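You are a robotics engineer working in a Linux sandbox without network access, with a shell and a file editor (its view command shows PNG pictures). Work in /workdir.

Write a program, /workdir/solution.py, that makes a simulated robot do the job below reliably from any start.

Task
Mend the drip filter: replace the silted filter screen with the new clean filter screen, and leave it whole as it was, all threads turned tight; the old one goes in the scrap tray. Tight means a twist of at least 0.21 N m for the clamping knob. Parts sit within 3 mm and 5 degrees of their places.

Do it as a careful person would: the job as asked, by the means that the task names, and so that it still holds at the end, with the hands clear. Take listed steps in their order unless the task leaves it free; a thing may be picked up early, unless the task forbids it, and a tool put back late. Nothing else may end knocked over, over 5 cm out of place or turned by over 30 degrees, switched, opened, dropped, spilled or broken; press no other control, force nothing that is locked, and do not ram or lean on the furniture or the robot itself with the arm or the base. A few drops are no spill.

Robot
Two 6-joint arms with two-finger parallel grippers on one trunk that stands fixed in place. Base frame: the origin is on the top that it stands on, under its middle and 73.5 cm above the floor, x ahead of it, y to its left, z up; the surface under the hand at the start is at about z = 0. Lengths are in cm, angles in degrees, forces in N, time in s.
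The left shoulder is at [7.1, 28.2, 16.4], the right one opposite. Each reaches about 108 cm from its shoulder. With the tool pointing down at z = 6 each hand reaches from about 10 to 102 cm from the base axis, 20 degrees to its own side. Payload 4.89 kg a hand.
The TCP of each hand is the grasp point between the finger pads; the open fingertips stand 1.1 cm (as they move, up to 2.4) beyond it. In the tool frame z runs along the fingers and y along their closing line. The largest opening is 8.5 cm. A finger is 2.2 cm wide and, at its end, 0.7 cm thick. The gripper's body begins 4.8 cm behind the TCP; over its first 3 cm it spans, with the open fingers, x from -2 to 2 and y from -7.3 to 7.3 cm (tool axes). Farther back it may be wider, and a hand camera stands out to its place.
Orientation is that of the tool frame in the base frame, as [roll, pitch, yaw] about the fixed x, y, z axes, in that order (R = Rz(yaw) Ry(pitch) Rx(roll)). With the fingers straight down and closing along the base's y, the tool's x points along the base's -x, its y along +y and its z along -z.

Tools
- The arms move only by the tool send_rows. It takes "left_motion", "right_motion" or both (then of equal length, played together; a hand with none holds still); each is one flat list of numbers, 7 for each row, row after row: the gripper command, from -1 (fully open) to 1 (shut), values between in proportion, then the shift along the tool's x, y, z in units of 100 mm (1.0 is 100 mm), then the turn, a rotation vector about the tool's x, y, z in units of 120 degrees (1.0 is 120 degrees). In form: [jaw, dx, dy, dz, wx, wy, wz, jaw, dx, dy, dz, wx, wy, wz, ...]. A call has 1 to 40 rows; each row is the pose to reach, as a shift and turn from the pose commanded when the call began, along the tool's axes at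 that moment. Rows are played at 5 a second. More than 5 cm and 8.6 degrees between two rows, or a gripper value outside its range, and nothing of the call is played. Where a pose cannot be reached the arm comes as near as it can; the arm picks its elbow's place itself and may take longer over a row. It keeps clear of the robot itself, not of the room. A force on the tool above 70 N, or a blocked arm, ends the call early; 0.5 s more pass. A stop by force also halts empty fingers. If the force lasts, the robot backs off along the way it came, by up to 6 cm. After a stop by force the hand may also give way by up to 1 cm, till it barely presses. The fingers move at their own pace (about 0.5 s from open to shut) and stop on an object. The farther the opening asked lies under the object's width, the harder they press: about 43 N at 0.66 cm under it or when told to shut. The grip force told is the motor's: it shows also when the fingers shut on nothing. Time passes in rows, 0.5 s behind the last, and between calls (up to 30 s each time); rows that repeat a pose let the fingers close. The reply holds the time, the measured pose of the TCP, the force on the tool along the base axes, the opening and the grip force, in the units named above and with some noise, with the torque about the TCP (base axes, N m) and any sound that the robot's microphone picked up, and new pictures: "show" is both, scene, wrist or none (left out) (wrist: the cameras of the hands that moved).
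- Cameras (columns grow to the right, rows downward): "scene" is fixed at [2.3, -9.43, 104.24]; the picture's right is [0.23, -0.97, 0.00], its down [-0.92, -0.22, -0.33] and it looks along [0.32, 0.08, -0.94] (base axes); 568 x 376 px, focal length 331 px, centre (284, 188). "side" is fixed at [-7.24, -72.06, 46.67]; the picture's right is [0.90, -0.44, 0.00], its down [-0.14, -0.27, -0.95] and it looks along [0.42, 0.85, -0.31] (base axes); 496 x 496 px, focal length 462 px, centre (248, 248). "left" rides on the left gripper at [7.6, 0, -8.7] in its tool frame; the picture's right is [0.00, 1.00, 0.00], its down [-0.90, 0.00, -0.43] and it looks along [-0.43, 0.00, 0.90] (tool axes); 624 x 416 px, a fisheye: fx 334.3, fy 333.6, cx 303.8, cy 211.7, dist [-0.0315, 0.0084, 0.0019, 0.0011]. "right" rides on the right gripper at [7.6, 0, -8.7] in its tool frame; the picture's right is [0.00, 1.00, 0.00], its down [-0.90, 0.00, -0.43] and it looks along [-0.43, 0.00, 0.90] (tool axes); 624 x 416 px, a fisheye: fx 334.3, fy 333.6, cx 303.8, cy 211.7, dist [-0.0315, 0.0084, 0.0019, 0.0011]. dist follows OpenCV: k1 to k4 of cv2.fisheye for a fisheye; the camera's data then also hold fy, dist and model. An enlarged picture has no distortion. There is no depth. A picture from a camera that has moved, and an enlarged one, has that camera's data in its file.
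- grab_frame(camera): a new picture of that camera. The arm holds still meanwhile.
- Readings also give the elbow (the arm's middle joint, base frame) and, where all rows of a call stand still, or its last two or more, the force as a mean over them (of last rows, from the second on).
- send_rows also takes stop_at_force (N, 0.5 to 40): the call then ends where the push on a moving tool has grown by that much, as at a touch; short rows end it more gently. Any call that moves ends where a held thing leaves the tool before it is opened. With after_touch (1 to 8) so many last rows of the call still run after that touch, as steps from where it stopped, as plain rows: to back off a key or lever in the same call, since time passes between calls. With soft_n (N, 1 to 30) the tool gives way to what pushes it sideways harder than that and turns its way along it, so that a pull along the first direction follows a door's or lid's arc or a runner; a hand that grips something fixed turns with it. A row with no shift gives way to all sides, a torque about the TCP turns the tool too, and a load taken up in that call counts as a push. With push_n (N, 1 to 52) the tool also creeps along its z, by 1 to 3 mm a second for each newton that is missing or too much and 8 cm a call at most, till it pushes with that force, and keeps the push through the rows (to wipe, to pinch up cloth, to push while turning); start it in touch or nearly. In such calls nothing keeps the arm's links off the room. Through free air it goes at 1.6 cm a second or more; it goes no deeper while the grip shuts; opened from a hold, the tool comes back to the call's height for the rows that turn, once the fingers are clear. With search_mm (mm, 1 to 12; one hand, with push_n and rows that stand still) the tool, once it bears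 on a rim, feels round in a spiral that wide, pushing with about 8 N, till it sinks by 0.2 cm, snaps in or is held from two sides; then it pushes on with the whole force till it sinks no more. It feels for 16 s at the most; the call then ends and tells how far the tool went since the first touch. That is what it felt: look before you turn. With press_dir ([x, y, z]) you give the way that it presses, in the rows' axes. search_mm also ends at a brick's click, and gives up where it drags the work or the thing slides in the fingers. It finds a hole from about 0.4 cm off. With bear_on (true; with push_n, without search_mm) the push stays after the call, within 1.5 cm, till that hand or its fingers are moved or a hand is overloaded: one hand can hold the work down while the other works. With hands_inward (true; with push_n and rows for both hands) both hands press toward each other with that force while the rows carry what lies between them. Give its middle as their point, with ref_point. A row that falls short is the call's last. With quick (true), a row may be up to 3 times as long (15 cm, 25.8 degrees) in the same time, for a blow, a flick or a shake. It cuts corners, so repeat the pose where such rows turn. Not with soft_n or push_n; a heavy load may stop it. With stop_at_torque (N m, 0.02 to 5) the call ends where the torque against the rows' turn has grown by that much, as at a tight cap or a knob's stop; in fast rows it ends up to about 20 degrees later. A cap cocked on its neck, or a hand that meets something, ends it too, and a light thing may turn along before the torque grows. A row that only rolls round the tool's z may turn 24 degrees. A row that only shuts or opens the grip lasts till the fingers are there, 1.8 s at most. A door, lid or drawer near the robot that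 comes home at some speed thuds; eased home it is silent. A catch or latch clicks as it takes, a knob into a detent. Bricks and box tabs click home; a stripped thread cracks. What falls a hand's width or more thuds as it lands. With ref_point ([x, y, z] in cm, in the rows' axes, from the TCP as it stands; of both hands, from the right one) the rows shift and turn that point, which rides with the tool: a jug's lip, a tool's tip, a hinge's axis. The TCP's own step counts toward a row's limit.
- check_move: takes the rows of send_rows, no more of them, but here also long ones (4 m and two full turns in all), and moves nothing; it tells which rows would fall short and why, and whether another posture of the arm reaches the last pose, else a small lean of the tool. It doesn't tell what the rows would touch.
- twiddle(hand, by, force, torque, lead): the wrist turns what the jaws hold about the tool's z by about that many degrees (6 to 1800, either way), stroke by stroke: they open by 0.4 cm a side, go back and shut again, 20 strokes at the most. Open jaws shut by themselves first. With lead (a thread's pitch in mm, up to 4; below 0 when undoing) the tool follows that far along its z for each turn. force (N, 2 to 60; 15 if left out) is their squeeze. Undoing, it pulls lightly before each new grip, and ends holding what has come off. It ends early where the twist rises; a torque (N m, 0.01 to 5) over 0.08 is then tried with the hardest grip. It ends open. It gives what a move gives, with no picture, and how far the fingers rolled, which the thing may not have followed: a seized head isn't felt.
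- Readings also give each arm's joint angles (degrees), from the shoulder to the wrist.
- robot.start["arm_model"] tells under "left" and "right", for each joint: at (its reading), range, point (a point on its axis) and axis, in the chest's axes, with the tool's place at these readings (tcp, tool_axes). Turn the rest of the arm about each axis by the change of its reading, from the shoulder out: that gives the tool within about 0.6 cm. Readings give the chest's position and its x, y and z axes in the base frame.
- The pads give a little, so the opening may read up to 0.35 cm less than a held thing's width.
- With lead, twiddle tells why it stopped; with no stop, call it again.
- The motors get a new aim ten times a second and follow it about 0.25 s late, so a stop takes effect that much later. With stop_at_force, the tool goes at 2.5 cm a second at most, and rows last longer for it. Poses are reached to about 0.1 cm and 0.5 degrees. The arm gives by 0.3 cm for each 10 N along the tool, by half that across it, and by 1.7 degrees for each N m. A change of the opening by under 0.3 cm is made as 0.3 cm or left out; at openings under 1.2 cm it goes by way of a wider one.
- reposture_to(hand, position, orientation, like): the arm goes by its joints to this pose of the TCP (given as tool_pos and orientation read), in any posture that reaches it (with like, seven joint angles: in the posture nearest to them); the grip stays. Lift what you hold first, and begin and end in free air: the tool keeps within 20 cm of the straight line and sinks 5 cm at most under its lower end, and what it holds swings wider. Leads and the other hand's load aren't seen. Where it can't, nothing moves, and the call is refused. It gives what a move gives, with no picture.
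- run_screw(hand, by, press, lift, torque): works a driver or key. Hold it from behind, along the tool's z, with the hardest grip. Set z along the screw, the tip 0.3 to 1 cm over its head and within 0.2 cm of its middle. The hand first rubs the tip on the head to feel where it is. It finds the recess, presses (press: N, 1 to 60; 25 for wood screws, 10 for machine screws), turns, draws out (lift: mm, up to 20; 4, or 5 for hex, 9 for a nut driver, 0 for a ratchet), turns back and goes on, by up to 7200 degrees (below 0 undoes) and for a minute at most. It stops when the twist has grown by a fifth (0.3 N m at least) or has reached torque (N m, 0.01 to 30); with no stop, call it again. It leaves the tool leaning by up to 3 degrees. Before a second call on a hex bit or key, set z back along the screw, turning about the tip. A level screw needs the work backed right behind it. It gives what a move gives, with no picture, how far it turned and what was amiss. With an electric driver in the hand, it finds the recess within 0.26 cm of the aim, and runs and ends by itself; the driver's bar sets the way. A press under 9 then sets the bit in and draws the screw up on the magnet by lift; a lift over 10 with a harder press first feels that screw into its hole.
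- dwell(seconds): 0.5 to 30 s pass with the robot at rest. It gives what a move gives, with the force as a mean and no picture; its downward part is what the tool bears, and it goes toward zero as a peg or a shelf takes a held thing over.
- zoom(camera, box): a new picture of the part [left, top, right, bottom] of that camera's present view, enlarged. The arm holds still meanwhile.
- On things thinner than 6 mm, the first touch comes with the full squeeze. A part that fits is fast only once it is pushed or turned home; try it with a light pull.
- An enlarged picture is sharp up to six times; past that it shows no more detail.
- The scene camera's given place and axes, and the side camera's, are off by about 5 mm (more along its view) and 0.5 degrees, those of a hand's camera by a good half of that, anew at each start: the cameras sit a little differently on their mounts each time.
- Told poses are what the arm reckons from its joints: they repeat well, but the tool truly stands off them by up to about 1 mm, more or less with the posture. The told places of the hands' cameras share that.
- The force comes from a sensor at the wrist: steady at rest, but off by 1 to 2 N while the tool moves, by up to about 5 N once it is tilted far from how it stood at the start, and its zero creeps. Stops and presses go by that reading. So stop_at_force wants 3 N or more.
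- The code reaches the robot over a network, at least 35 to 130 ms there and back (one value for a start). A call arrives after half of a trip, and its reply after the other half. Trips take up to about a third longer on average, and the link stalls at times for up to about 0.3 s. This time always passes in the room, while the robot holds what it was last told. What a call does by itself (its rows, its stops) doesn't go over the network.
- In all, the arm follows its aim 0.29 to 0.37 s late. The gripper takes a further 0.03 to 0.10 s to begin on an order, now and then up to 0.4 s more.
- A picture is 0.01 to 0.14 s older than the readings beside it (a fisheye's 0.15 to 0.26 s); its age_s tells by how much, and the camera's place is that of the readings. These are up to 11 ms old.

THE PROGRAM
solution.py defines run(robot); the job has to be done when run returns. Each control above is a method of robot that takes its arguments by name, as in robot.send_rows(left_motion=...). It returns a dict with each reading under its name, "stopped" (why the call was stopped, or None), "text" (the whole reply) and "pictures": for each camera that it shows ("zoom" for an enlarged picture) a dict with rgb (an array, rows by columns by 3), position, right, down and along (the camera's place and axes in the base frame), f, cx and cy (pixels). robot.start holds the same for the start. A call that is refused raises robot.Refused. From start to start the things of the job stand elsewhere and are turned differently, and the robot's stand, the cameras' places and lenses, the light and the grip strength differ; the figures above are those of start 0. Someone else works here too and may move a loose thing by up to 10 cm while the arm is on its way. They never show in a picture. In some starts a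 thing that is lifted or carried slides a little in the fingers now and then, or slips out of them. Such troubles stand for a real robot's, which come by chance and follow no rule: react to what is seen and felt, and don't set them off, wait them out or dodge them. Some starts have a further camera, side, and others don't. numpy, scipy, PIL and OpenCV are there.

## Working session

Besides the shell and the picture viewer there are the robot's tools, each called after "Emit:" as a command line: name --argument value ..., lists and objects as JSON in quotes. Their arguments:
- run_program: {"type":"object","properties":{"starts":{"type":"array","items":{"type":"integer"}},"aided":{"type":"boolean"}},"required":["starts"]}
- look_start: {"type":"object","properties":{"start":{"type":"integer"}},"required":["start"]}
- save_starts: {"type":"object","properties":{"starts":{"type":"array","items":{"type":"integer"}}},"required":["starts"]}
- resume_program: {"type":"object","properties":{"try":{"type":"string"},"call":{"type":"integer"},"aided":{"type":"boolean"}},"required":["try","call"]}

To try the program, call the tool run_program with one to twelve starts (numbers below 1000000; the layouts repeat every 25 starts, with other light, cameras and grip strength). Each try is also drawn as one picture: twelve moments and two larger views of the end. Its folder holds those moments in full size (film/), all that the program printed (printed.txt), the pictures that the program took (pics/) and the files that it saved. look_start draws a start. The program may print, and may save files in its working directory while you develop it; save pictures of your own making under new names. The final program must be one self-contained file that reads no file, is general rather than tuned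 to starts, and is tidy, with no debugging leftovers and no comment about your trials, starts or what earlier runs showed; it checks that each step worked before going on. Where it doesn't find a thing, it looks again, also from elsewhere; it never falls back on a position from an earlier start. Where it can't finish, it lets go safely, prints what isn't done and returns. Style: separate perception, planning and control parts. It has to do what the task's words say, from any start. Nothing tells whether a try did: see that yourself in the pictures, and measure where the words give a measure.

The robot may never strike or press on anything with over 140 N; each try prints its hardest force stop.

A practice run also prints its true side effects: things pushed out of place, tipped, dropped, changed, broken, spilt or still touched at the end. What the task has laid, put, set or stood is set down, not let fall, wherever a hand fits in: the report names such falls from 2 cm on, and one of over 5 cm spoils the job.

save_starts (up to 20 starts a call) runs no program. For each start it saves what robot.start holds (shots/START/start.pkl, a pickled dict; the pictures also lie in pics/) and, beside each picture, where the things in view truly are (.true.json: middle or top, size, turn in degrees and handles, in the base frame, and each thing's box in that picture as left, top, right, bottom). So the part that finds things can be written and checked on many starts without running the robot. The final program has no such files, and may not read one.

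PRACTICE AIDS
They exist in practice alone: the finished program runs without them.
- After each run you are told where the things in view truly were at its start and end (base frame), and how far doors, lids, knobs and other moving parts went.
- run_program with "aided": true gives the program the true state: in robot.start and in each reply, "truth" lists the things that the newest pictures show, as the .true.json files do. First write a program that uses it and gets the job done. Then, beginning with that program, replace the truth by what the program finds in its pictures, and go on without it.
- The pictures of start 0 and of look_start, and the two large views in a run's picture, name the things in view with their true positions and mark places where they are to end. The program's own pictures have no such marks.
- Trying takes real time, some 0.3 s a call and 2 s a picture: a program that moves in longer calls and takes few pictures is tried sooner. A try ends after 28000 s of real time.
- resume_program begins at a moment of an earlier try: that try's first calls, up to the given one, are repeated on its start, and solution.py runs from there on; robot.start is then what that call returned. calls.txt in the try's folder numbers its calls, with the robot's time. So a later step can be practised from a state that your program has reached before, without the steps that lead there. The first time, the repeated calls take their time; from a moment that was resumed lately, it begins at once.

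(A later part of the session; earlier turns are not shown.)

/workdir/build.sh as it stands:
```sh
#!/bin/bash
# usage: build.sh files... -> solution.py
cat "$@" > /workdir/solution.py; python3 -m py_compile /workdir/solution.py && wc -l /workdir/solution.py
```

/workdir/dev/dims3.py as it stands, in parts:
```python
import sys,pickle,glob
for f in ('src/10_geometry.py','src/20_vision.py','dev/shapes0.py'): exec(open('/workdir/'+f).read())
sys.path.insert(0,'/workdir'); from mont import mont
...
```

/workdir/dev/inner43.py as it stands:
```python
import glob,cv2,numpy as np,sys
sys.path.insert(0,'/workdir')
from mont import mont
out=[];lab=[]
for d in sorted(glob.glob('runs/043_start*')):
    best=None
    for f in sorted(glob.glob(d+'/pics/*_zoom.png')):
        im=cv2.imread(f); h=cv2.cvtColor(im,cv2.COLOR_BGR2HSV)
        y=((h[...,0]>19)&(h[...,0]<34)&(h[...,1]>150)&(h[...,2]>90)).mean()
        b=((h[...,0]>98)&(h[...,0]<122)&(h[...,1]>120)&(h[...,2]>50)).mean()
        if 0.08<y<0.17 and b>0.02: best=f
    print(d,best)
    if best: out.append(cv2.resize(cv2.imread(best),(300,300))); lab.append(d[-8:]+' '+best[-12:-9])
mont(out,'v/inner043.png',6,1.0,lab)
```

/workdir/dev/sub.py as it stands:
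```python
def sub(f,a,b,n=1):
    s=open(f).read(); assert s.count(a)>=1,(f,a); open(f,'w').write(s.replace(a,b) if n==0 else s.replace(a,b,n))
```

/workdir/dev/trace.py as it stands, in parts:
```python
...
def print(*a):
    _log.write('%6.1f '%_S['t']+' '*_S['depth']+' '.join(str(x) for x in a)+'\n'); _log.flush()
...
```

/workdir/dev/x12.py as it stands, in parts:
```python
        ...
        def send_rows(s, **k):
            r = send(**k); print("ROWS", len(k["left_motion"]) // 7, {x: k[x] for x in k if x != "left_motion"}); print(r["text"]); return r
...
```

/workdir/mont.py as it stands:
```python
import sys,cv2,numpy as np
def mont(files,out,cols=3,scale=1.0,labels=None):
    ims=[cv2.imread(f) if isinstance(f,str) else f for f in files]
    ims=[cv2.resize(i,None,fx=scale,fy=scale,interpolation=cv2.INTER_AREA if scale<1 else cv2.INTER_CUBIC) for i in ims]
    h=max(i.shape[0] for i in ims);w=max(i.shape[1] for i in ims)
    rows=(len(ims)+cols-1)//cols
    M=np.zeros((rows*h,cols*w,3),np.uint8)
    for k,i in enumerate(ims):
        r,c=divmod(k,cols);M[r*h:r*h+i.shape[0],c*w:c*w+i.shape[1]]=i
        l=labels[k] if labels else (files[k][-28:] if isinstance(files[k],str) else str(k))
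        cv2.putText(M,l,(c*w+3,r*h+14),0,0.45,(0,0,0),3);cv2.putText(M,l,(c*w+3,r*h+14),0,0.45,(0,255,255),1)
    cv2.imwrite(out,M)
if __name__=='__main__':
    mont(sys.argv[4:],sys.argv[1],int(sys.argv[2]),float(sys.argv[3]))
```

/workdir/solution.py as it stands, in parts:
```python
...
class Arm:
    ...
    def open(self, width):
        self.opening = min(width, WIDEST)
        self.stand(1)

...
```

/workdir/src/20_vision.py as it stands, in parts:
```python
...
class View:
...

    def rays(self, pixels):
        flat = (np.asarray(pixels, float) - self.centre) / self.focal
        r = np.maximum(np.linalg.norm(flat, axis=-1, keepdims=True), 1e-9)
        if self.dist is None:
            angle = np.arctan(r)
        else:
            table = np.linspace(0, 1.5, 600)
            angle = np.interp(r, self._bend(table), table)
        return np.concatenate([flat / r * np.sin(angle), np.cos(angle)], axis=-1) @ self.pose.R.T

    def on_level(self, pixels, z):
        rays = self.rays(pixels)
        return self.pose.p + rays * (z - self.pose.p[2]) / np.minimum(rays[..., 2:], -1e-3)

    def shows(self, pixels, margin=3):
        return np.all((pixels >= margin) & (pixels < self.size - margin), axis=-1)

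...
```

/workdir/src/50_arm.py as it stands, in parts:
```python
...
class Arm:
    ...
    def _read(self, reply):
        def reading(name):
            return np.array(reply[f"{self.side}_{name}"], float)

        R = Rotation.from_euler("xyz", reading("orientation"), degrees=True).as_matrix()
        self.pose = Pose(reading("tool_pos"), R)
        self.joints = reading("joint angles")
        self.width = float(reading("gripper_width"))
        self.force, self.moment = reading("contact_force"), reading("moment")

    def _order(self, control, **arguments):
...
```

View /workdir/v/end058.png

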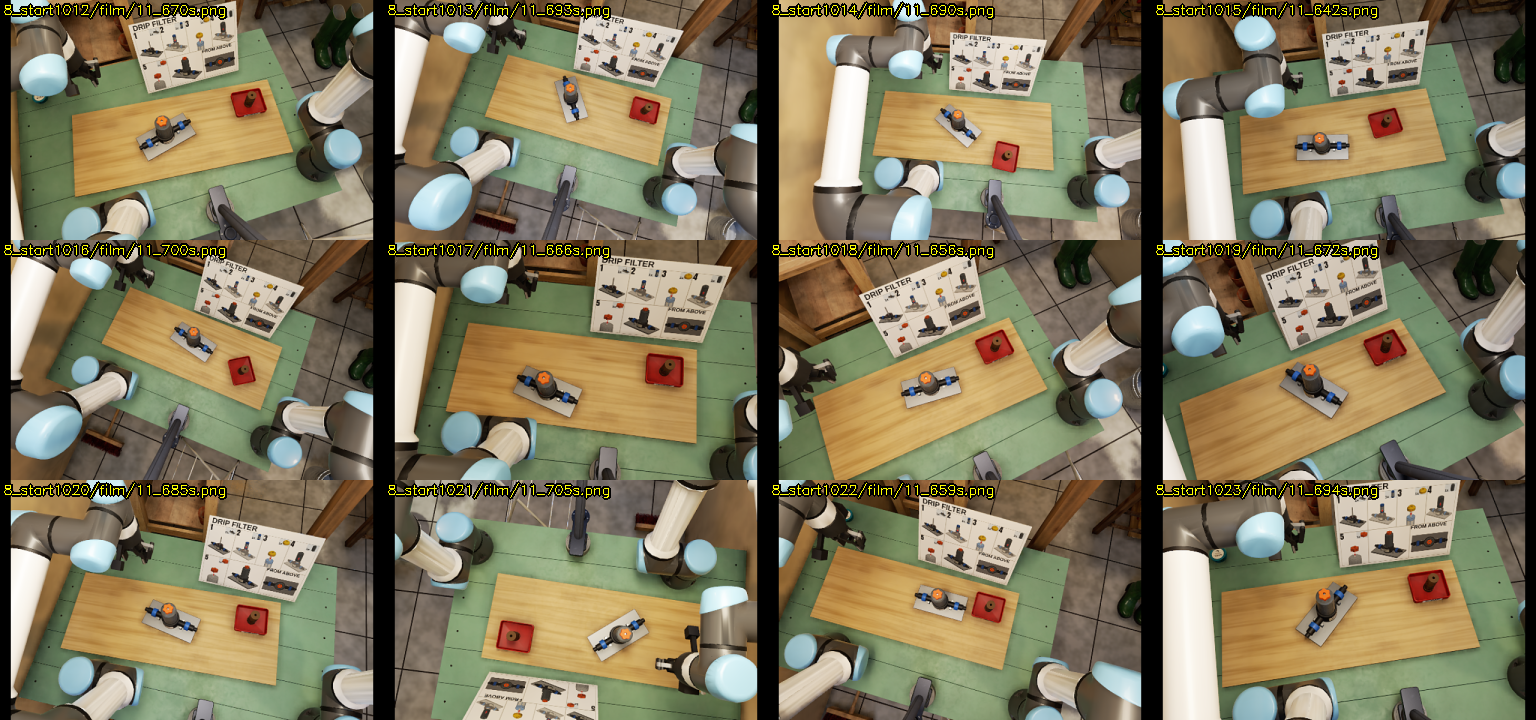

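View /workdir/v/inner058.png

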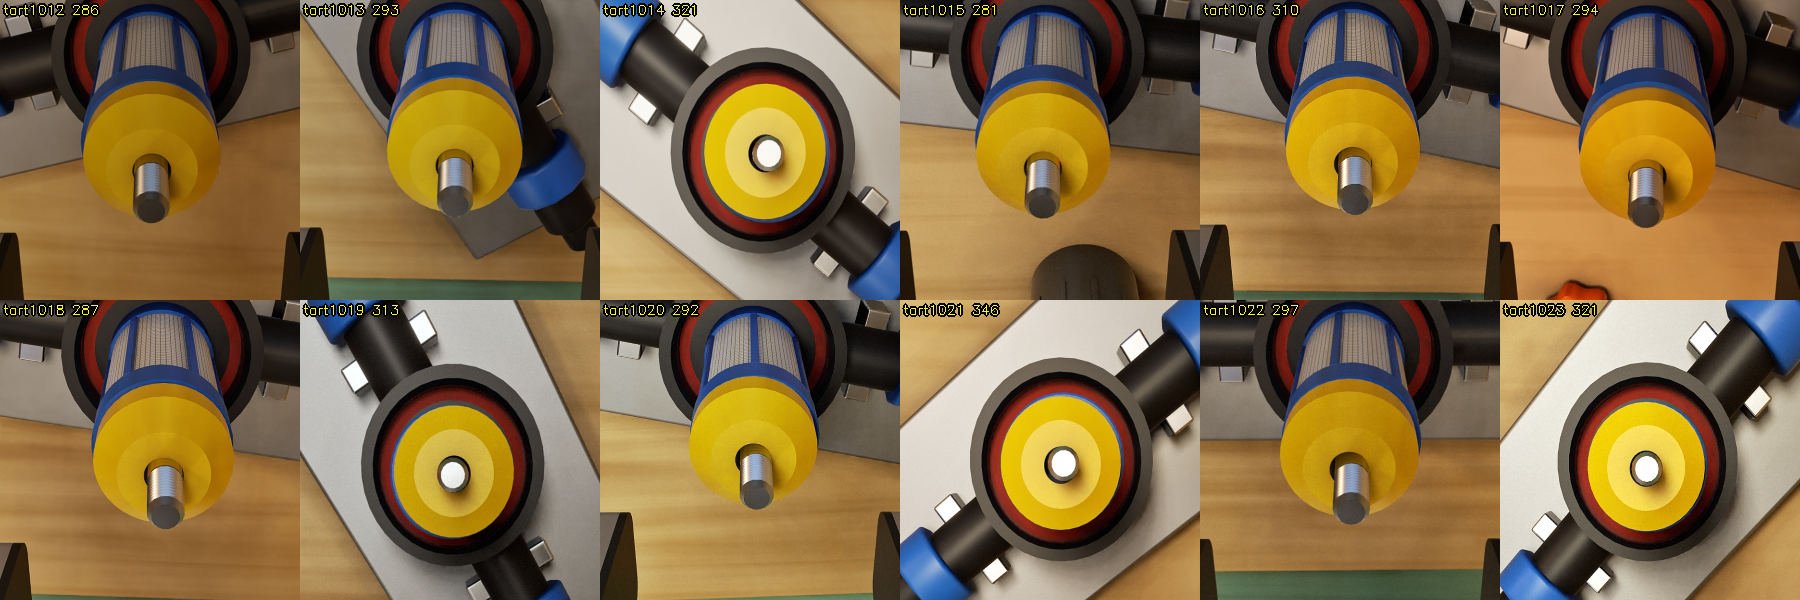

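Emit:
run_program --starts '[1124,1125,1126,1127,1128,1129,1130,1131,1132,1133,1134,1135]'

```text
start 1124: the program ran to its end; ended at 639 s after 366 calls; force stops 0; side effects: none; picture: runs/059_start1124/film.png
truly, at the start (base frame, cm): filter head middle [30.9, 7.0, 9.4], turned -94.0 degrees; clean filter screen middle [20.0, -5.6, 4.9], turned 64.0 degrees; filter housing middle [30.9, 7.0, 11.6], turned -94.0 degrees; clamping knob middle [30.9, 7.0, 17.5], turned -94.0 degrees; filter scrap top [42.6, -20.1, 1.3], turned -89.0 degrees; drip filter leaflet middle [64.3, -6.8, 13.3], turned -90.0 degrees; scrap tray middle [42.6, -20.1, 2.2], turned -89.0 degrees
truly, at the end (base frame, cm): filter head middle [30.9, 7.0, 9.4], turned -94.0 degrees; clean filter screen middle [30.9, 6.9, 10.4], turned 64.0 degrees; filter housing middle [30.9, 7.0, 11.5], turned -91.0 degrees; clamping knob middle [30.9, 7.0, 17.5], turned -99.0 degrees; silted filter screen middle [42.6, -20.1, 5.3], turned -90.0 degrees; filter scrap top [42.6, -20.1, 1.3], turned -89.0 degrees; filter parts board middle [35.2, 10.7, 0.5], turned -89.0 degrees
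Done: clear the other arm away.
Done: find the things.
Done: calibrate the camera.
Done: take off the clamping knob.
Done: take off the housing.
Done: take off the pressure cone.
Done: put the silted screen in the scrap tray.
Done: fit the clean screen.
Done: fit the pressure cone.
Done: fit the housing.
Done: screw the clamping knob tight.
Done: see that the silted screen is still in the tray.
The filter is mended.

start 1125: the program ran to its end; ended at 697 s after 410 calls; force stops 0; side effects: none; picture: runs/059_start1125/film.png
truly, at the start (base frame, cm): filter head middle [39.1, 14.5, 9.4], turned -86.0 degrees; clean filter screen middle [19.8, -7.5, 4.9], turned 162.0 degrees; filter housing middle [39.1, 14.5, 11.6], turned -86.0 degrees; clamping knob middle [39.1, 14.5, 17.5], turned -86.0 degrees; filter scrap top [33.1, -8.4, 1.3], turned 10.0 degrees; drip filter leaflet middle [64.4, -6.6, 13.3], turned -90.0 degrees; basil seed tin lid middle [66.0, 59.2, 1.8], turned 95.0 degrees; basil seed tin middle [66.0, 59.2, 1.0], turned 95.0 degrees; scrap tray middle [33.1, -8.4, 2.2], turned 10.0 degrees
truly, at the end (base frame, cm): filter head middle [39.1, 14.5, 9.4], turned -86.0 degrees; clean filter screen middle [39.1, 14.5, 10.4], turned 174.0 degrees; filter housing middle [39.1, 14.5, 11.5], turned -89.0 degrees; clamping knob middle [39.1, 14.5, 17.5], turned -85.0 degrees; silted filter screen middle [33.1, -8.6, 5.3], turned -90.0 degrees; filter scrap top [33.2, -8.4, 1.3], turned 10.0 degrees; filter parts board middle [35.1, 11.7, 0.5], turned -88.0 degrees
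Done: clear the other arm away.
Done: find the things.
Done: calibrate the camera.
Done: take off the clamping knob.
Done: take off the housing.
Done: take off the pressure cone.
Done: put the silted screen in the scrap tray.
Done: fit the clean screen.
Done: fit the pressure cone.
While trying to fit the housing: the housing is no longer where it was.
Done: fit the housing.
Done: screw the clamping knob tight.
Done: see that the silted screen is still in the tray.
The filter is mended.

start 1126: the program ran to its end; ended at 694 s after 381 calls; force stops 0; side effects: none; picture: runs/059_start1126/film.png
truly, at the start (base frame, cm): filter head middle [36.9, 17.5, 9.4], turned -116.0 degrees; clean filter screen middle [22.7, -3.9, 4.9], turned -148.0 degrees; filter housing middle [36.9, 17.5, 11.6], turned -116.0 degrees; clamping knob middle [36.9, 17.5, 17.5], turned -116.0 degrees; filter scrap top [43.0, -19.9, 1.3], turned -86.0 degrees; drip filter leaflet middle [64.3, -6.8, 13.3], turned -90.0 degrees; scrap tray middle [43.0, -19.9, 2.2], turned -86.0 degrees; basil seed tin lid middle [66.0, 59.2, 1.8], turned 95.0 degrees; basil seed tin middle [66.0, 59.2, 1.0], turned 95.0 degrees
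truly, at the end (base frame, cm): filter head middle [36.8, 17.5, 9.4], turned -116.0 degrees; clean filter screen middle [36.9, 17.4, 10.4], turned -147.0 degrees; filter housing middle [36.9, 17.4, 11.5], turned -116.0 degrees; clamping knob middle [36.8, 17.5, 17.5], turned -148.0 degrees; silted filter screen middle [43.0, -20.0, 5.3], turned -117.0 degrees; filter scrap top [43.0, -19.9, 1.3], turned -86.0 degrees; filter parts board middle [33.9, 10.6, 0.5], turned -86.0 degrees
Done: clear the other arm away.
Done: find the things.
Done: calibrate the camera.
Done: take off the clamping knob.
Done: take off the housing.
Done: take off the pressure cone.
Done: put the silted screen in the scrap tray.
Done: fit the clean screen.
Done: fit the pressure cone.
Done: fit the housing.
Done: screw the clamping knob tight.
Done: see that the silted screen is still in the tray.
The filter is mended.

start 1127: the program ran to its end; ended at 649 s after 385 calls; force stops 0; side effects: none; picture: runs/059_start1127/film.png
truly, at the start (base frame, cm): filter head middle [28.3, 11.9, 9.4], turned -57.0 degrees; clean filter screen middle [28.7, -15.2, 4.9], turned -167.0 degrees; filter housing middle [28.3, 11.9, 11.6], turned -57.0 degrees; clamping knob middle [28.3, 11.9, 17.5], turned -57.0 degrees; filter scrap top [40.1, -21.2, 1.3], turned -90.0 degrees; drip filter leaflet middle [63.0, -1.8, 13.3], turned -92.0 degrees; scrap tray middle [40.1, -21.2, 2.2], turned -90.0 degrees
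truly, at the end (base frame, cm): filter head middle [28.3, 11.9, 9.4], turned -57.0 degrees; clean filter screen middle [28.3, 11.9, 10.4], turned -168.0 degrees; filter housing middle [28.3, 12.0, 11.5], turned -58.0 degrees; clamping knob middle [28.3, 11.9, 17.5], turned -76.0 degrees; silted filter screen middle [40.0, -21.2, 5.3], turned -56.0 degrees; filter scrap top [40.1, -21.2, 1.3], turned -90.0 degrees; filter parts board middle [32.8, 9.7, 0.5], turned -90.0 degrees
Done: clear the other arm away.
Done: find the things.
Done: calibrate the camera.
Done: take off the clamping knob.
Done: take off the housing.
Done: take off the pressure cone.
Done: put the silted screen in the scrap tray.
Done: fit the clean screen.
Done: fit the pressure cone.
Done: fit the housing.
Done: screw the clamping knob tight.
Done: see that the silted screen is still in the tray.
The filter is mended.

start 1128: the program ran to its end; ended at 774 s after 430 calls; force stops 0; side effects: none; picture: runs/059_start1128/film.png
truly, at the start (base frame, cm): filter head middle [26.5, 12.3, 9.4], turned -94.0 degrees; clean filter screen middle [20.8, -11.0, 4.9], turned -18.0 degrees; filter housing middle [26.5, 12.3, 11.6], turned -94.0 degrees; clamping knob middle [26.5, 12.3, 17.5], turned -94.0 degrees; filter scrap top [39.6, -21.2, 1.3], turned -91.0 degrees; drip filter leaflet middle [64.5, -9.1, 13.3], turned -89.0 degrees; scrap tray middle [39.6, -21.2, 2.2], turned -91.0 degrees; filter parts board middle [33.3, 9.9, 0.5], turned -91.0 degrees; basil seed tin lid middle [66.0, 59.2, 1.8], turned 95.0 degrees
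truly, at the end (base frame, cm): filter head middle [26.5, 12.3, 9.4], turned -94.0 degrees; clean filter screen middle [26.5, 12.3, 10.4], turned -11.0 degrees; filter housing middle [26.5, 12.3, 11.5], turned -91.0 degrees; clamping knob middle [26.5, 12.3, 17.5], turned -95.0 degrees; silted filter screen middle [39.6, -21.3, 5.3], turned -90.0 degrees; filter scrap top [39.6, -21.2, 1.3], turned -91.0 degrees; filter parts board middle [33.3, 9.9, 0.5], turned -91.0 degrees
Done: clear the other arm away.
Done: find the things.
Done: calibrate the camera.
Done: take off the clamping knob.
Done: take off the housing.
While trying to take off the pressure cone: the part slipped out of the fingers.
Done: take off the pressure cone.
Done: put the silted screen in the scrap tray.
Done: fit the clean screen.
Done: fit the pressure cone.
While trying to fit the housing: the housing is no longer where it was.
Done: fit the housing.
Done: screw the clamping knob tight.
Done: see that the silted screen is still in the tray.
The filter is mended.

start 1129: the program ran to its end; ended at 708 s after 411 calls; force stops 0; side effects: none; picture: runs/059_start1129/film.png
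truly, at the start (base frame, cm): filter head middle [36.3, 17.2, 9.4], turned -104.0 degrees; clean filter screen middle [30.0, -2.9, 4.9], turned 134.0 degrees; filter housing middle [36.3, 17.2, 11.6], turned -104.0 degrees; clamping knob middle [36.3, 17.2, 17.5], turned -104.0 degrees; filter scrap top [18.9, -3.0, 1.3], turned 2.0 degrees; drip filter leaflet middle [63.1, -7.2, 13.3], turned -90.0 degrees; basil seed tin lid middle [66.0, 59.2, 1.8], turned 96.0 degrees; basil seed tin middle [66.0, 59.2, 1.0], turned 96.0 degrees
truly, at the end (base frame, cm): filter head middle [36.2, 17.3, 9.4], turned -104.0 degrees; clean filter screen middle [36.3, 17.3, 10.4], turned 135.0 degrees; filter housing middle [36.3, 17.3, 11.5], turned -106.0 degrees; clamping knob middle [36.2, 17.3, 17.5], turned -123.0 degrees; silted filter screen middle [18.8, -3.1, 5.3], turned -104.0 degrees; filter scrap top [18.9, -3.0, 1.3], turned 2.0 degrees; filter parts board middle [32.7, 13.8, 0.5], turned -89.0 degrees
Done: clear the other arm away.
Done: find the things.
Done: calibrate the camera.
Done: take off the clamping knob.
Done: take off the housing.
Done: take off the pressure cone.
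Done: put the silted screen in the scrap tray.
Done: fit the clean screen.
Done: fit the pressure cone.
While trying to fit the housing: the part slipped out of the fingers.
Done: fit the housing.
Done: screw the clamping knob tight.
Done: see that the silted screen is still in the tray.
The filter is mended.

start 1130: the program ran to its end; ended at 685 s after 384 calls; force stops 0; side effects: none; picture: runs/059_start1130/film.png
truly, at the start (base frame, cm): filter head middle [34.2, 12.0, 9.4], turned -64.0 degrees; clean filter screen middle [18.9, -15.8, 4.9], turned -33.0 degrees; filter housing middle [34.2, 12.0, 11.6], turned -64.0 degrees; clamping knob middle [34.2, 12.0, 17.5], turned -64.0 degrees; filter scrap top [42.2, -22.3, 1.3], turned -89.0 degrees; drip filter leaflet middle [64.9, -7.7, 13.3], turned -90.0 degrees; scrap tray middle [42.2, -22.3, 2.2], turned -89.0 degrees; filter parts board middle [34.6, 8.5, 0.5], turned -89.0 degrees
truly, at the end (base frame, cm): filter head middle [34.2, 12.1, 9.4], turned -64.0 degrees; clean filter screen middle [34.2, 12.1, 10.4], turned -33.0 degrees; filter housing middle [34.2, 12.1, 11.5], turned -65.0 degrees; clamping knob middle [34.2, 12.1, 17.5], turned -88.0 degrees; silted filter screen middle [42.1, -22.5, 5.3], turned -57.0 degrees; filter scrap top [42.2, -22.3, 1.3], turned -89.0 degrees; filter parts board middle [34.6, 8.5, 0.5], turned -89.0 degrees
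Done: clear the other arm away.
Done: find the things.
Done: calibrate the camera.
Done: take off the clamping knob.
Done: take off the housing.
Done: take off the pressure cone.
Done: put the silted screen in the scrap tray.
Done: fit the clean screen.
Done: fit the pressure cone.
Done: fit the housing.
Done: screw the clamping knob tight.
Done: see that the silted screen is still in the tray.
The filter is mended.

start 1131: the program ran to its end; ended at 638 s after 367 calls; force stops 0; side effects: none; picture: runs/059_start1131/film.png
truly, at the start (base frame, cm): filter head middle [25.3, 19.3, 9.4], turned -96.0 degrees; clean filter screen middle [20.2, -9.0, 4.9], turned -140.0 degrees; filter housing middle [25.3, 19.3, 11.6], turned -96.0 degrees; clamping knob middle [25.3, 19.3, 17.5], turned -96.0 degrees; filter scrap top [32.3, -5.1, 1.3], turned 74.0 degrees; scrap tray middle [32.3, -5.1, 2.2], turned 74.0 degrees; drip filter leaflet middle [63.7, -10.0, 13.3], turned -91.0 degrees; filter parts board middle [32.6, 17.9, 0.5], turned -91.0 degrees
truly, at the end (base frame, cm): filter head middle [25.3, 19.3, 9.4], turned -96.0 degrees; clean filter screen middle [25.3, 19.3, 10.4], turned -135.0 degrees; filter housing middle [25.3, 19.3, 11.5], turned -96.0 degrees; clamping knob middle [25.3, 19.3, 17.5], turned -80.0 degrees; silted filter screen middle [32.3, -5.2, 5.3], turned -95.0 degrees; filter scrap top [32.3, -5.1, 1.3], turned 74.0 degrees; filter parts board middle [32.6, 17.9, 0.5], turned -91.0 degrees
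Done: clear the other arm away.
Done: find the things.
Done: calibrate the camera.
Done: take off the clamping knob.
Done: take off the housing.
Done: take off the pressure cone.
Done: put the silted screen in the scrap tray.
Done: fit the clean screen.
Done: fit the pressure cone.
Done: fit the housing.
Done: screw the clamping knob tight.
Done: see that the silted screen is still in the tray.
The filter is mended.

start 1132: the program ran to its end; ended at 626 s after 363 calls; force stops 0; side effects: none; picture: runs/059_start1132/film.png
truly, at the start (base frame, cm): filter head middle [31.8, 8.4, 9.4], turned -124.0 degrees; clean filter screen middle [18.9, -13.4, 4.9], turned -45.0 degrees; filter housing middle [31.8, 8.4, 11.6], turned -124.0 degrees; clamping knob middle [31.8, 8.4, 17.5], turned -124.0 degrees; filter scrap top [35.2, -15.1, 1.3], turned -99.0 degrees; drip filter leaflet middle [62.8, -6.5, 13.3], turned -90.0 degrees; scrap tray middle [35.2, -15.1, 2.2], turned -99.0 degrees
truly, at the end (base frame, cm): filter head middle [31.8, 8.4, 9.4], turned -124.0 degrees; clean filter screen middle [31.9, 8.3, 10.4], turned -45.0 degrees; filter housing middle [31.8, 8.3, 11.5], turned -124.0 degrees; clamping knob middle [31.8, 8.4, 17.5], turned -140.0 degrees; silted filter screen middle [35.2, -15.2, 5.3], turned -127.0 degrees; filter scrap top [35.2, -15.1, 1.3], turned -99.0 degrees
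Done: clear the other arm away.
Done: find the things.
Done: calibrate the camera.
Done: take off the clamping knob.
Done: take off the housing.
Done: take off the pressure cone.
Done: put the silted screen in the scrap tray.
Done: fit the clean screen.
Done: fit the pressure cone.
Done: fit the housing.
Done: screw the clamping knob tight.
Done: see that the silted screen is still in the tray.
The filter is mended.

start 1133: the program ran to its end; ended at 695 s after 378 calls; force stops 0; side effects: none; picture: runs/059_start1133/film.png
truly, at the start (base frame, cm): filter head middle [33.7, 13.0, 9.4], turned -106.0 degrees; clean filter screen middle [19.7, -8.0, 4.9], turned 177.0 degrees; filter housing middle [33.7, 13.0, 11.6], turned -106.0 degrees; clamping knob middle [33.7, 13.0, 17.5], turned -106.0 degrees; filter scrap top [39.4, -22.8, 1.3], turned -91.0 degrees; drip filter leaflet middle [64.1, -6.5, 13.3], turned -92.0 degrees; scrap tray middle [39.4, -22.8, 2.2], turned -91.0 degrees
truly, at the end (base frame, cm): filter head middle [33.6, 13.0, 9.4], turned -106.0 degrees; clean filter screen middle [33.7, 13.0, 10.4], turned -179.0 degrees; filter housing middle [33.7, 13.0, 11.5], turned -111.0 degrees; clamping knob middle [33.6, 13.0, 17.5], turned -133.0 degrees; silted filter screen middle [39.4, -22.8, 5.3], turned -106.0 degrees; filter scrap top [39.4, -22.7, 1.3], turned -91.0 degrees; filter parts board middle [33.0, 8.4, 0.5], turned -91.0 degrees
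Done: clear the other arm away.
Done: find the things.
Done: calibrate the camera.
Done: take off the clamping knob.
Done: take off the housing.
Done: take off the pressure cone.
Done: put the silted screen in the scrap tray.
Done: fit the clean screen.
Done: fit the pressure cone.
Done: fit the housing.
Done: screw the clamping knob tight.
Done: see that the silted screen is still in the tray.
The filter is mended.

start 1134: the program ran to its end; ended at 661 s after 375 calls; force stops 0; side effects: none; picture: runs/059_start1134/film.png
truly, at the start (base frame, cm): filter head middle [35.6, 2.1, 9.4], turned -140.0 degrees; clean filter screen middle [21.1, -16.3, 4.9], turned 127.0 degrees; filter housing middle [35.6, 2.1, 11.6], turned -140.0 degrees; clamping knob middle [35.6, 2.1, 17.5], turned -140.0 degrees; filter scrap top [36.4, -18.1, 1.3], turned -159.0 degrees; drip filter leaflet middle [64.3, -11.8, 13.3], turned -90.0 degrees; filter parts board middle [34.4, 5.6, 0.5], turned -88.0 degrees; scrap tray middle [36.4, -18.1, 2.2], turned -159.0 degrees
truly, at the end (base frame, cm): filter head middle [35.7, 2.1, 9.4], turned -139.0 degrees; clean filter screen middle [35.6, 2.1, 10.4], turned 128.0 degrees; filter housing middle [35.7, 2.1, 11.5], turned -136.0 degrees; clamping knob middle [35.7, 2.1, 17.5], turned -143.0 degrees; silted filter screen middle [36.3, -18.2, 5.3], turned -135.0 degrees; filter scrap top [36.4, -18.1, 1.3], turned -159.0 degrees
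Done: clear the other arm away.
Done: find the things.
Done: calibrate the camera.
Done: take off the clamping knob.
Done: take off the housing.
Done: take off the pressure cone.
Done: put the silted screen in the scrap tray.
Done: fit the clean screen.
Done: fit the pressure cone.
Done: fit the housing.
Done: screw the clamping knob tight.
Done: see that the silted screen is still in the tray.
The filter is mended.

start 1135: the program ran to its end; ended at 718 s after 396 calls; force stops 0; side effects: none; picture: runs/059_start1135/film.png
truly, at the start (base frame, cm): filter head middle [34.8, 6.7, 9.4], turned -63.0 degrees; clean filter screen middle [18.9, -9.1, 4.9], turned -1.0 degrees; filter housing middle [34.8, 6.7, 11.6], turned -63.0 degrees; clamping knob middle [34.8, 6.7, 17.5], turned -63.0 degrees; filter scrap top [36.8, -25.8, 1.3], turned -91.0 degrees; drip filter leaflet middle [60.0, -16.7, 13.3], turned -92.0 degrees; scrap tray middle [36.8, -25.8, 2.2], turned -91.0 degrees
truly, at the end (base frame, cm): filter head middle [34.8, 6.8, 9.4], turned -62.0 degrees; clean filter screen middle [34.9, 6.7, 10.4], turned 0.0 degrees; filter housing middle [34.9, 6.8, 11.5], turned -66.0 degrees; clamping knob middle [34.8, 6.8, 17.5], turned -141.0 degrees; silted filter screen middle [36.7, -25.8, 5.3], turned -54.0 degrees; filter scrap top [36.8, -25.8, 1.3], turned -91.0 degrees
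Done: clear the other arm away.
Done: find the things.
Done: calibrate the camera.
Done: take off the clamping knob.
Done: take off the housing.
Done: take off the pressure cone.
Done: put the silted screen in the scrap tray.
Done: fit the clean screen.
While trying to fit the pressure cone: the pressure cone is no longer where it was.
Done: fit the pressure cone.
Done: fit the housing.
Done: screw the clamping knob tight.
Done: see that the silted screen is still in the tray.
The filter is mended.
```

```bash
cd /workdir && cmp solution.py dev/solution_058.py && python3 mont.py v/end059.png 4 0.6 runs/059_start*/film/11_*.png && sed 's/043/059/g' dev/inner43.py > dev/inner59.py && python3 dev/inner59.py | awk '{print $2}' | grep -c png; cat dev/x15.py; tail -32 runs/059_start1131/calls.txt | cut -c1-170
```

```text
12

# ---- dev: twist against angle after the program's own tightening
_tighten0=Fitter.tighten
def _probe(self):
    import builtins
    robot=self.arm.robot._r
    def ramp(jaw,deg,n=4,**k):
        return robot.send_rows(left_motion=[x for i in range(1,n+1) for x in (jaw,0,0,0,0,0,deg/120*i/n)],**k)
    def yaw(r): return ([t['yaw'] for t in r.get('truth',[]) if t['name']=='clamping knob']+[np.nan])[0]
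    ramp(-0.2,0); m0=np.mean([ramp(-0.2,0,1)['left_moment'][2] for _ in range(3)])
    y0=yaw(ramp(-0.2,0,show='wrist'))
    r=ramp(1,0); F=r['left_finger_force']
    ramp(1,-62,10)
    A=[];M=[]
    for k in range(22):
        v=[]
        for i in range(4):
            r=ramp(1,0.75,1,**({'show':'wrist'} if i==3 else {})); v.append(r['left_moment'][2]-m0)
        A.append((y0-yaw(r)+180)%360-180); M.append(np.mean(v))
    A=np.array(A);M=np.array(M)
    use=(M>0.09)&(A<=1)
    p=np.polyfit(A[use],M[use],1) if use.sum()>2 else [np.nan,np.nan]
    builtins.print('grip %.0f N; twist at end %.2f; 0.21 reached %.0f deg before; '%(F,p[1],(p[1]-0.21)/p[0])+' '.join('%.0f:%.2f'%x for x in list(zip(A,M))[::2]))
    r=ramp(-0.2,0); self.arm._read(r); self.arm.aim=self.arm.pose
def _tighten(self):
    rise=self.pilot.rise
    def hooked():
        self.pilot.rise=rise
        _probe(self); rise()
    self.pilot.rise=hooked
    _tighten0(self)
Fitter.tighten=_tighten
336 544.0 s send_rows
337 547.6 s send_rows
338 548.9 s send_rows
339 552.5 s send_rows
340 553.6 s send_rows
341 557.3 s send_rows
342 559.1 s send_rows
343 567.6 s send_rows
344 568.6 s send_rows
345 572.3 s send_rows
346 573.5 s send_rows
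347 582.3 s send_rows
348 583.6 s send_rows
349 586.2 s send_rows
350 599.4 s twiddle
351 612.1 s twiddle
352 613.9 s send_rows
353 620.8 s send_rows
354 621.9 s send_rows
355 623.1 s send_rows
356 624.0 s send_rows
357 625.2 s send_rows
358 625.3 s zoom
359 627.8 s send_rows
360 629.0 s send_rows
361 629.1 s zoom
362 630.6 s send_rows
363 631.8 s send_rows
364 631.9 s grab_frame
365 635.0 s send_rows
366 636.2 s send_rows
367 637.5 s send_rows
```

View /workdir/v/end059.png

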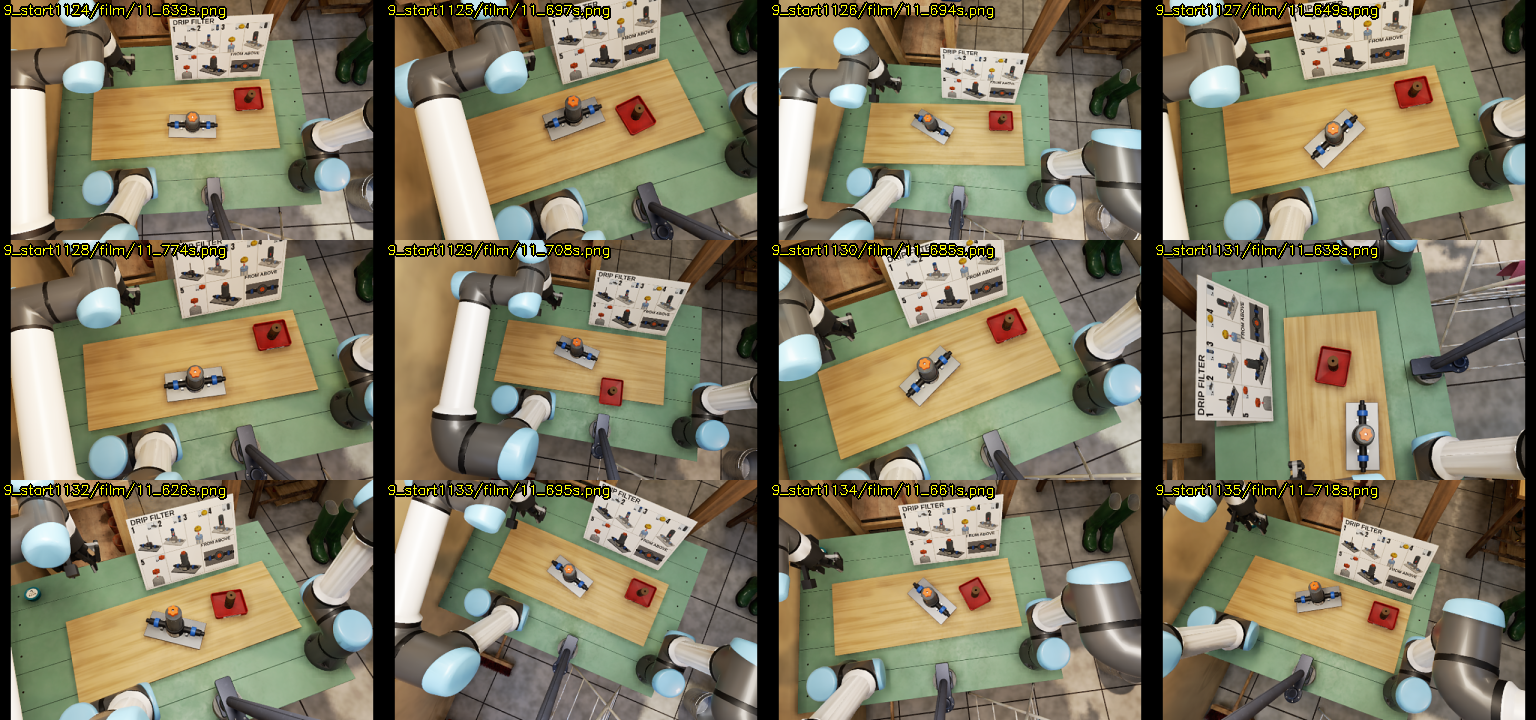

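View /workdir/v/inner059.png

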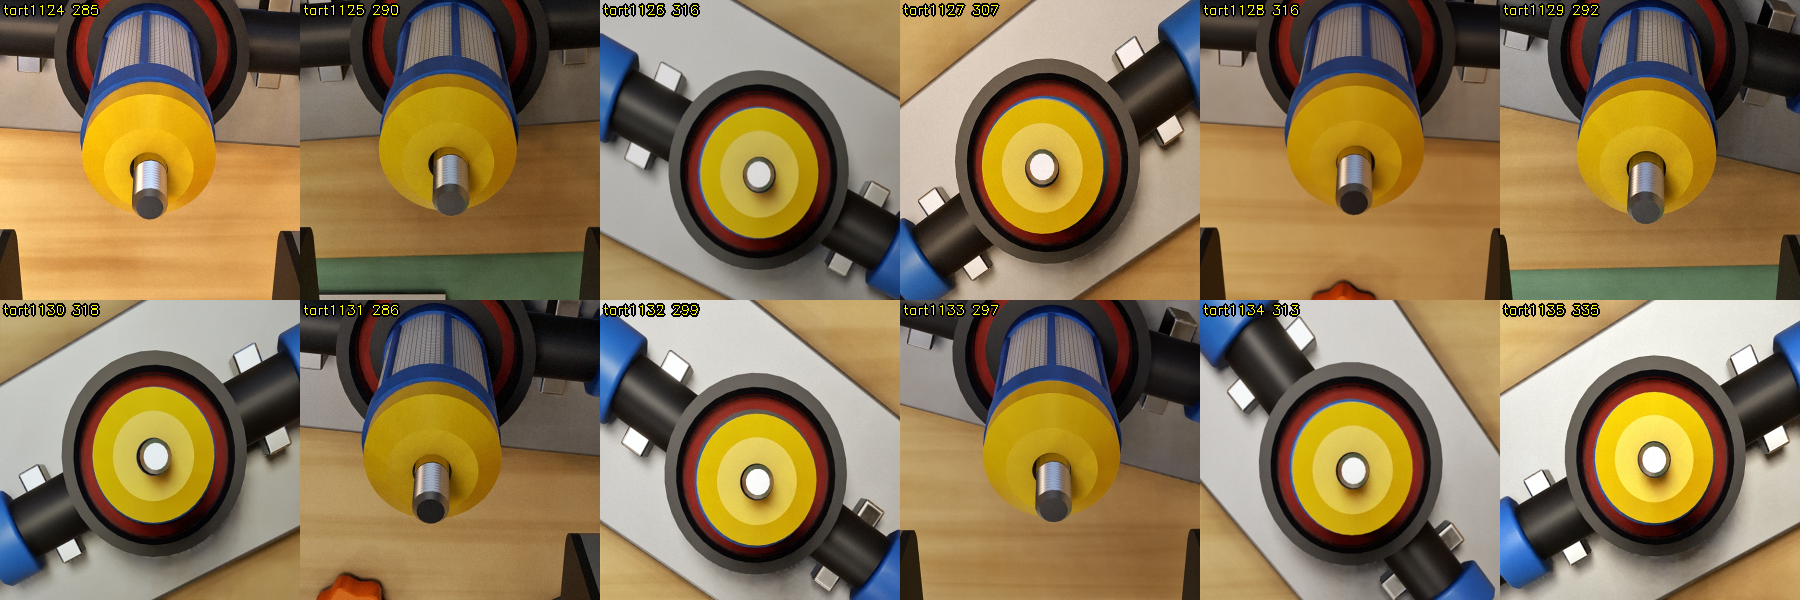

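```bash
cd /workdir && cat > dev/probe_resume.py <<'EOF'
import numpy as np
def run(robot):
    def ramp(jaw,deg,n=4,**k):
        return robot.send_rows(left_motion=[x for i in range(1,n+1) for x in (jaw,0,0,0,0,0,deg/120*i/n)],**k)
    def yaw(r): return ([t['yaw'] for t in r.get('truth',[]) if t['name']=='clamping knob']+[np.nan])[0]
    print('at',robot.start['left_tool_pos'],robot.start['left_gripper_width'])
    ramp(-0.2,0); m0=np.mean([ramp(-0.2,0,1)['left_moment'][2] for _ in range(3)])
    y0=yaw(ramp(-0.2,0,show='wrist'))
    r=ramp(1,0); F=r['left_finger_force']
    ramp(1,-62,10)
    A=[];M=[]
    for k in range(22):
        v=[]
        for i in range(4):
            r=ramp(1,0.75,1,**({'show':'wrist'} if i==3 else {})); v.append(r['left_moment'][2]-m0)
        A.append((y0-yaw(r)+180)%360-180); M.append(np.mean(v))
    A=np.array(A);M=np.array(M)
    use=(M>0.09)&(A<=1)
    p=np.polyfit(A[use],M[use],1) if use.sum()>2 else [np.nan,np.nan]
    print('knob yaw',y0,'grip %.0f N; twist at end %.2f; 0.21 reached %.0f deg before; '%(F,p[1],(p[1]-0.21)/p[0])+' '.join('%.0f:%.2f'%x for x in zip(A,M)))
    ramp(-0.2,0)
EOF
cp dev/probe_resume.py solution.py; for s in 058_start1018 059_start1135; do echo $s; grep -A4 twiddle runs/$s/calls.txt | tail -5; done
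```

```text
058_start1018
356 630.2 s twiddle
357 632.1 s send_rows
358 639.0 s send_rows
359 640.3 s send_rows
360 641.6 s send_rows
059_start1135
379 688.9 s twiddle
380 690.2 s send_rows
381 697.2 s send_rows
382 698.4 s send_rows
383 699.8 s send_rows
```

Emit:
resume_program --try "059_start1131" --call 354 --aided true

```text
start 1131: the program ran to its end; ended at 711 s after 96 calls; force stops 0; side effects: none; picture: runs/060_start1131/film.png
truly, at the start (base frame, cm): filter head middle [25.3, 19.3, 9.4], turned -96.0 degrees; clean filter screen middle [20.2, -9.0, 4.9], turned -140.0 degrees; filter housing middle [25.3, 19.3, 11.6], turned -96.0 degrees; clamping knob middle [25.3, 19.3, 17.5], turned -96.0 degrees; filter scrap top [32.3, -5.1, 1.3], turned 74.0 degrees; scrap tray middle [32.3, -5.1, 2.2], turned 74.0 degrees; drip filter leaflet middle [63.7, -10.0, 13.3], turned -91.0 degrees; filter parts board middle [32.6, 17.9, 0.5], turned -91.0 degrees
truly, at the end (base frame, cm): filter head middle [25.3, 19.3, 9.4], turned -97.0 degrees; clean filter screen middle [25.3, 19.3, 10.4], turned -135.0 degrees; filter housing middle [25.3, 19.3, 11.5], turned -96.0 degrees; clamping knob middle [25.3, 19.3, 17.5], turned -85.0 degrees; silted filter screen middle [32.3, -5.2, 5.3], turned -95.0 degrees; filter scrap top [32.3, -5.1, 1.3], turned 74.0 degrees; filter parts board middle [32.6, 17.9, 0.5], turned -92.0 degrees; scrap tray middle [32.3, -5.1, 2.2], turned 74.0 degrees
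at [25.35, 19.32, 19.18] 5.24
knob yaw -80.0 grip 37 N; twist at end 0.50; 0.21 reached 2 deg before; 0:-0.02 0:0.50 1:0.75 1:0.61 2:0.63 2:0.59 3:0.48 3:0.49 3:0.45 3:0.43 4:0.35 4:0.32 4:0.18 4:0.17 4:0.04 4:0.04 4:-0.07 4:0.20 4:0.42 4:0.58 5:0.48 5:0.46
```

Emit:
resume_program --try "059_start1135" --call 382 --aided true

```text
start 1135: the program ran to its end; ended at 799 s after 96 calls; force stops 0; side effects: none; picture: runs/061_start1135/film.png
truly, at the start (base frame, cm): filter head middle [34.8, 6.7, 9.4], turned -63.0 degrees; clean filter screen middle [18.9, -9.1, 4.9], turned -1.0 degrees; filter housing middle [34.8, 6.7, 11.6], turned -63.0 degrees; clamping knob middle [34.8, 6.7, 17.5], turned -63.0 degrees; filter scrap top [36.8, -25.8, 1.3], turned -91.0 degrees; drip filter leaflet middle [60.0, -16.7, 13.3], turned -92.0 degrees; scrap tray middle [36.8, -25.8, 2.2], turned -91.0 degrees
truly, at the end (base frame, cm): filter head middle [34.8, 6.8, 9.4], turned -63.0 degrees; clean filter screen middle [34.9, 6.7, 10.4], turned 0.0 degrees; filter housing middle [34.9, 6.8, 11.5], turned -67.0 degrees; clamping knob middle [34.8, 6.8, 17.5], turned -143.0 degrees; silted filter screen middle [36.7, -25.8, 5.3], turned -54.0 degrees; filter scrap top [36.8, -25.8, 1.3], turned -91.0 degrees; filter parts board middle [30.2, 5.3, 0.5], turned -91.0 degrees; drip filter leaflet middle [60.0, -16.7, 13.3], turned -92.0 degrees; scrap tray middle [36.8, -25.8, 2.2], turned -91.0 degrees
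at [34.9, 6.76, 19.2] 5.19
knob yaw -141.0 grip 40 N; twist at end 0.54; 0.21 reached 23 deg before; -56:0.02 -53:0.02 -50:0.02 -47:0.02 -44:0.02 -41:0.04 -38:0.07 -35:0.09 -32:0.11 -29:0.13 -26:0.16 -23:0.20 -20:0.17 -18:0.24 -15:0.32 -13:0.29 -10:0.29 -7:0.37 -5:0.63 -2:0.56 0:0.57 2:0.72
```

Emit:
resume_program --try "058_start1018" --call 359 --aided true

```text
start 1018: the program ran to its end; ended at 734 s after 96 calls; force stops 0; side effects: none; picture: runs/062_start1018/film.png
truly, at the start (base frame, cm): filter head middle [36.8, 5.6, 9.4], turned -99.0 degrees; clean filter screen middle [24.1, -18.3, 4.9], turned 93.0 degrees; filter housing middle [36.8, 5.6, 11.6], turned -99.0 degrees; clamping knob middle [36.8, 5.6, 17.5], turned -99.0 degrees; filter scrap top [40.8, -24.5, 1.3], turned -92.0 degrees; drip filter leaflet middle [64.3, -6.8, 13.3], turned -90.0 degrees; scrap tray middle [40.8, -24.5, 2.2], turned -92.0 degrees; filter parts board middle [34.9, 6.8, 0.5], turned -92.0 degrees
truly, at the end (base frame, cm): filter head middle [36.8, 5.6, 9.4], turned -99.0 degrees; clean filter screen middle [36.8, 5.6, 10.4], turned 91.0 degrees; filter housing middle [36.8, 5.6, 11.5], turned -100.0 degrees; clamping knob middle [36.8, 5.6, 17.5], turned -96.0 degrees; silted filter screen middle [40.6, -24.6, 5.3], turned -99.0 degrees; filter scrap top [40.8, -24.5, 1.3], turned -92.0 degrees; filter parts board middle [34.9, 6.8, 0.5], turned -92.0 degrees; drip filter leaflet middle [64.3, -6.8, 13.3], turned -90.0 degrees; scrap tray middle [40.8, -24.5, 2.2], turned -92.0 degrees
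at [36.84, 5.59, 19.29] 5.21
knob yaw -93.0 grip 42 N; twist at end 0.51; 0.21 reached 22 deg before; -55:0.03 -52:0.04 -50:0.04 -46:0.03 -43:0.04 -40:0.03 -38:0.07 -35:0.10 -31:0.11 -29:0.16 -25:0.16 -23:0.16 -20:0.20 -17:0.26 -15:0.25 -12:0.42 -9:0.33 -7:0.32 -4:0.49 -2:0.60 1:0.54 3:0.66
```

```bash
cd /workdir && cp dev/solution_058.py solution.py && cat src/*.py | cmp - solution.py && python3 -m py_compile solution.py && wc -l solution.py && echo "long lines: $(awk 'length>125' solution.py | wc -l)"; echo "--- file access / truth / debugging words:"; grep -nE "truth|pickle|[^._a-z]open\(|imread|imwrite|np\.load|TODO|DEV|trial[s ]|start [0-9]" solution.py; echo "--- imports:"; grep -nE "^(import|from) " solution.py; python3 -m pyflakes solution.py 2>&1 | head; python3 - <<'EOF'
import re,ast
src=open('/workdir/solution.py').read()
names=[n.name for n in ast.walk(ast.parse(src)) if isinstance(n,(ast.FunctionDef,ast.ClassDef))]
print('unused:',[n for n in names if len(re.findall(r'\b'+n+r'\b',src))<2 and not n.startswith('__')])
EOF
grep -h While runs/058_start*/printed.txt runs/059_start*/printed.txt | sort | uniq -c
```

```text
1939 solution.py
long lines: 0
--- file access / truth / debugging words:
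420:            trial = nudged(shape, first, scaled * freedom)
1253:    def open(self, width):
--- imports:
7:import contextlib
8:import itertools
9:from dataclasses import dataclass, field, replace
11:import cv2
12:import numpy as np
13:from scipy.optimize import least_squares
14:from scipy.spatial.transform import Rotation
python3.13: No module named pyflakes
unused: ['on_level']
      2 While trying to fit the housing: the housing is no longer where it was.
      1 While trying to fit the housing: the part slipped out of the fingers.
      2 While trying to fit the pressure cone: the pressure cone is no longer where it was.
      2 While trying to take off the pressure cone: the part slipped out of the fingers.
```

```bash
cd /workdir && python3 - <<'EOF'
exec(open('dev/sub.py').read())
sub('src/20_vision.py','''    def on_level(self, pixels, z):
        rays = self.rays(pixels)
        return self.pose.p + rays * (z - self.pose.p[2]) / np.minimum(rays[..., 2:], -1e-3)

''','')
EOF
./build.sh src/*.py; grep -n "\.rays(" solution.py; python3 - <<'EOF'
exec(open('/workdir/dev/sub.py').read())
import re
s=open('/workdir/src/20_vision.py').read()
if '.rays(' not in open('/workdir/solution.py').read():
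    a=s.index('    def rays(self, pixels):'); b=s.index('    def shows(self')
    open('/workdir/src/20_vision.py','w').write(s[:a]+s[b:])
EOF
./build.sh src/*.py; python3 - <<'EOF'
import re,ast
src=open('/workdir/solution.py').read(); t=ast.parse(src)
names={n.name for n in ast.walk(t) if isinstance(n,(ast.FunctionDef,ast.ClassDef))}|{n.id for n in ast.walk(t) if isinstance(n,ast.Name) and n.id.isupper()}
used={n.id for n in ast.walk(t) if isinstance(n,ast.Name) and isinstance(n.ctx,ast.Load)}|{n.attr for n in ast.walk(t) if isinstance(n,ast.Attribute) and isinstance(n.ctx,ast.Load)}
stored={n.attr for n in ast.walk(t) if isinstance(n,ast.Attribute) and isinstance(n.ctx,ast.Store)}
print('unused:',sorted(n for n in (names|stored)-used if not n.startswith('__')))
EOF
diff dev/solution_058.py solution.py
```

```text
1935 /workdir/solution.py
1925 /workdir/solution.py
unused: ['moment', 'run']
279,292d278
<     def rays(self, pixels):
<         flat = (np.asarray(pixels, float) - self.centre) / self.focal
<         r = np.maximum(np.linalg.norm(flat, axis=-1, keepdims=True), 1e-9)
<         if self.dist is None:
<             angle = np.arctan(r)
<         else:
<             table = np.linspace(0, 1.5, 600)
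<             angle = np.interp(r, self._bend(table), table)
<         return np.concatenate([flat / r * np.sin(angle), np.cos(angle)], axis=-1) @ self.pose.R.T
< 
<     def on_level(self, pixels, z):
<         rays = self.rays(pixels)
<         return self.pose.p + rays * (z - self.pose.p[2]) / np.minimum(rays[..., 2:], -1e-3)
< 
```

```bash
cd /workdir && grep -nE "\.force\b|\.moment\b" solution.py; python3 - <<'EOF'
exec(open('dev/sub.py').read())
import re
if len(re.findall(r'\.force\b|\.moment\b',open('solution.py').read()))==2:
    sub('src/50_arm.py','''        self.force, self.moment = reading("contact_force"), reading("moment")
''','')
EOF
./build.sh src/*.py && cp solution.py dev/solution_063.py && diff dev/solution_058.py solution.py | grep -c '^[<>]'; diff dev/solution_058.py solution.py | grep -c '^>'
```

```text
1146:        self.force, self.moment = reading("contact_force"), reading("moment")
1924 /workdir/solution.py
15
0
```

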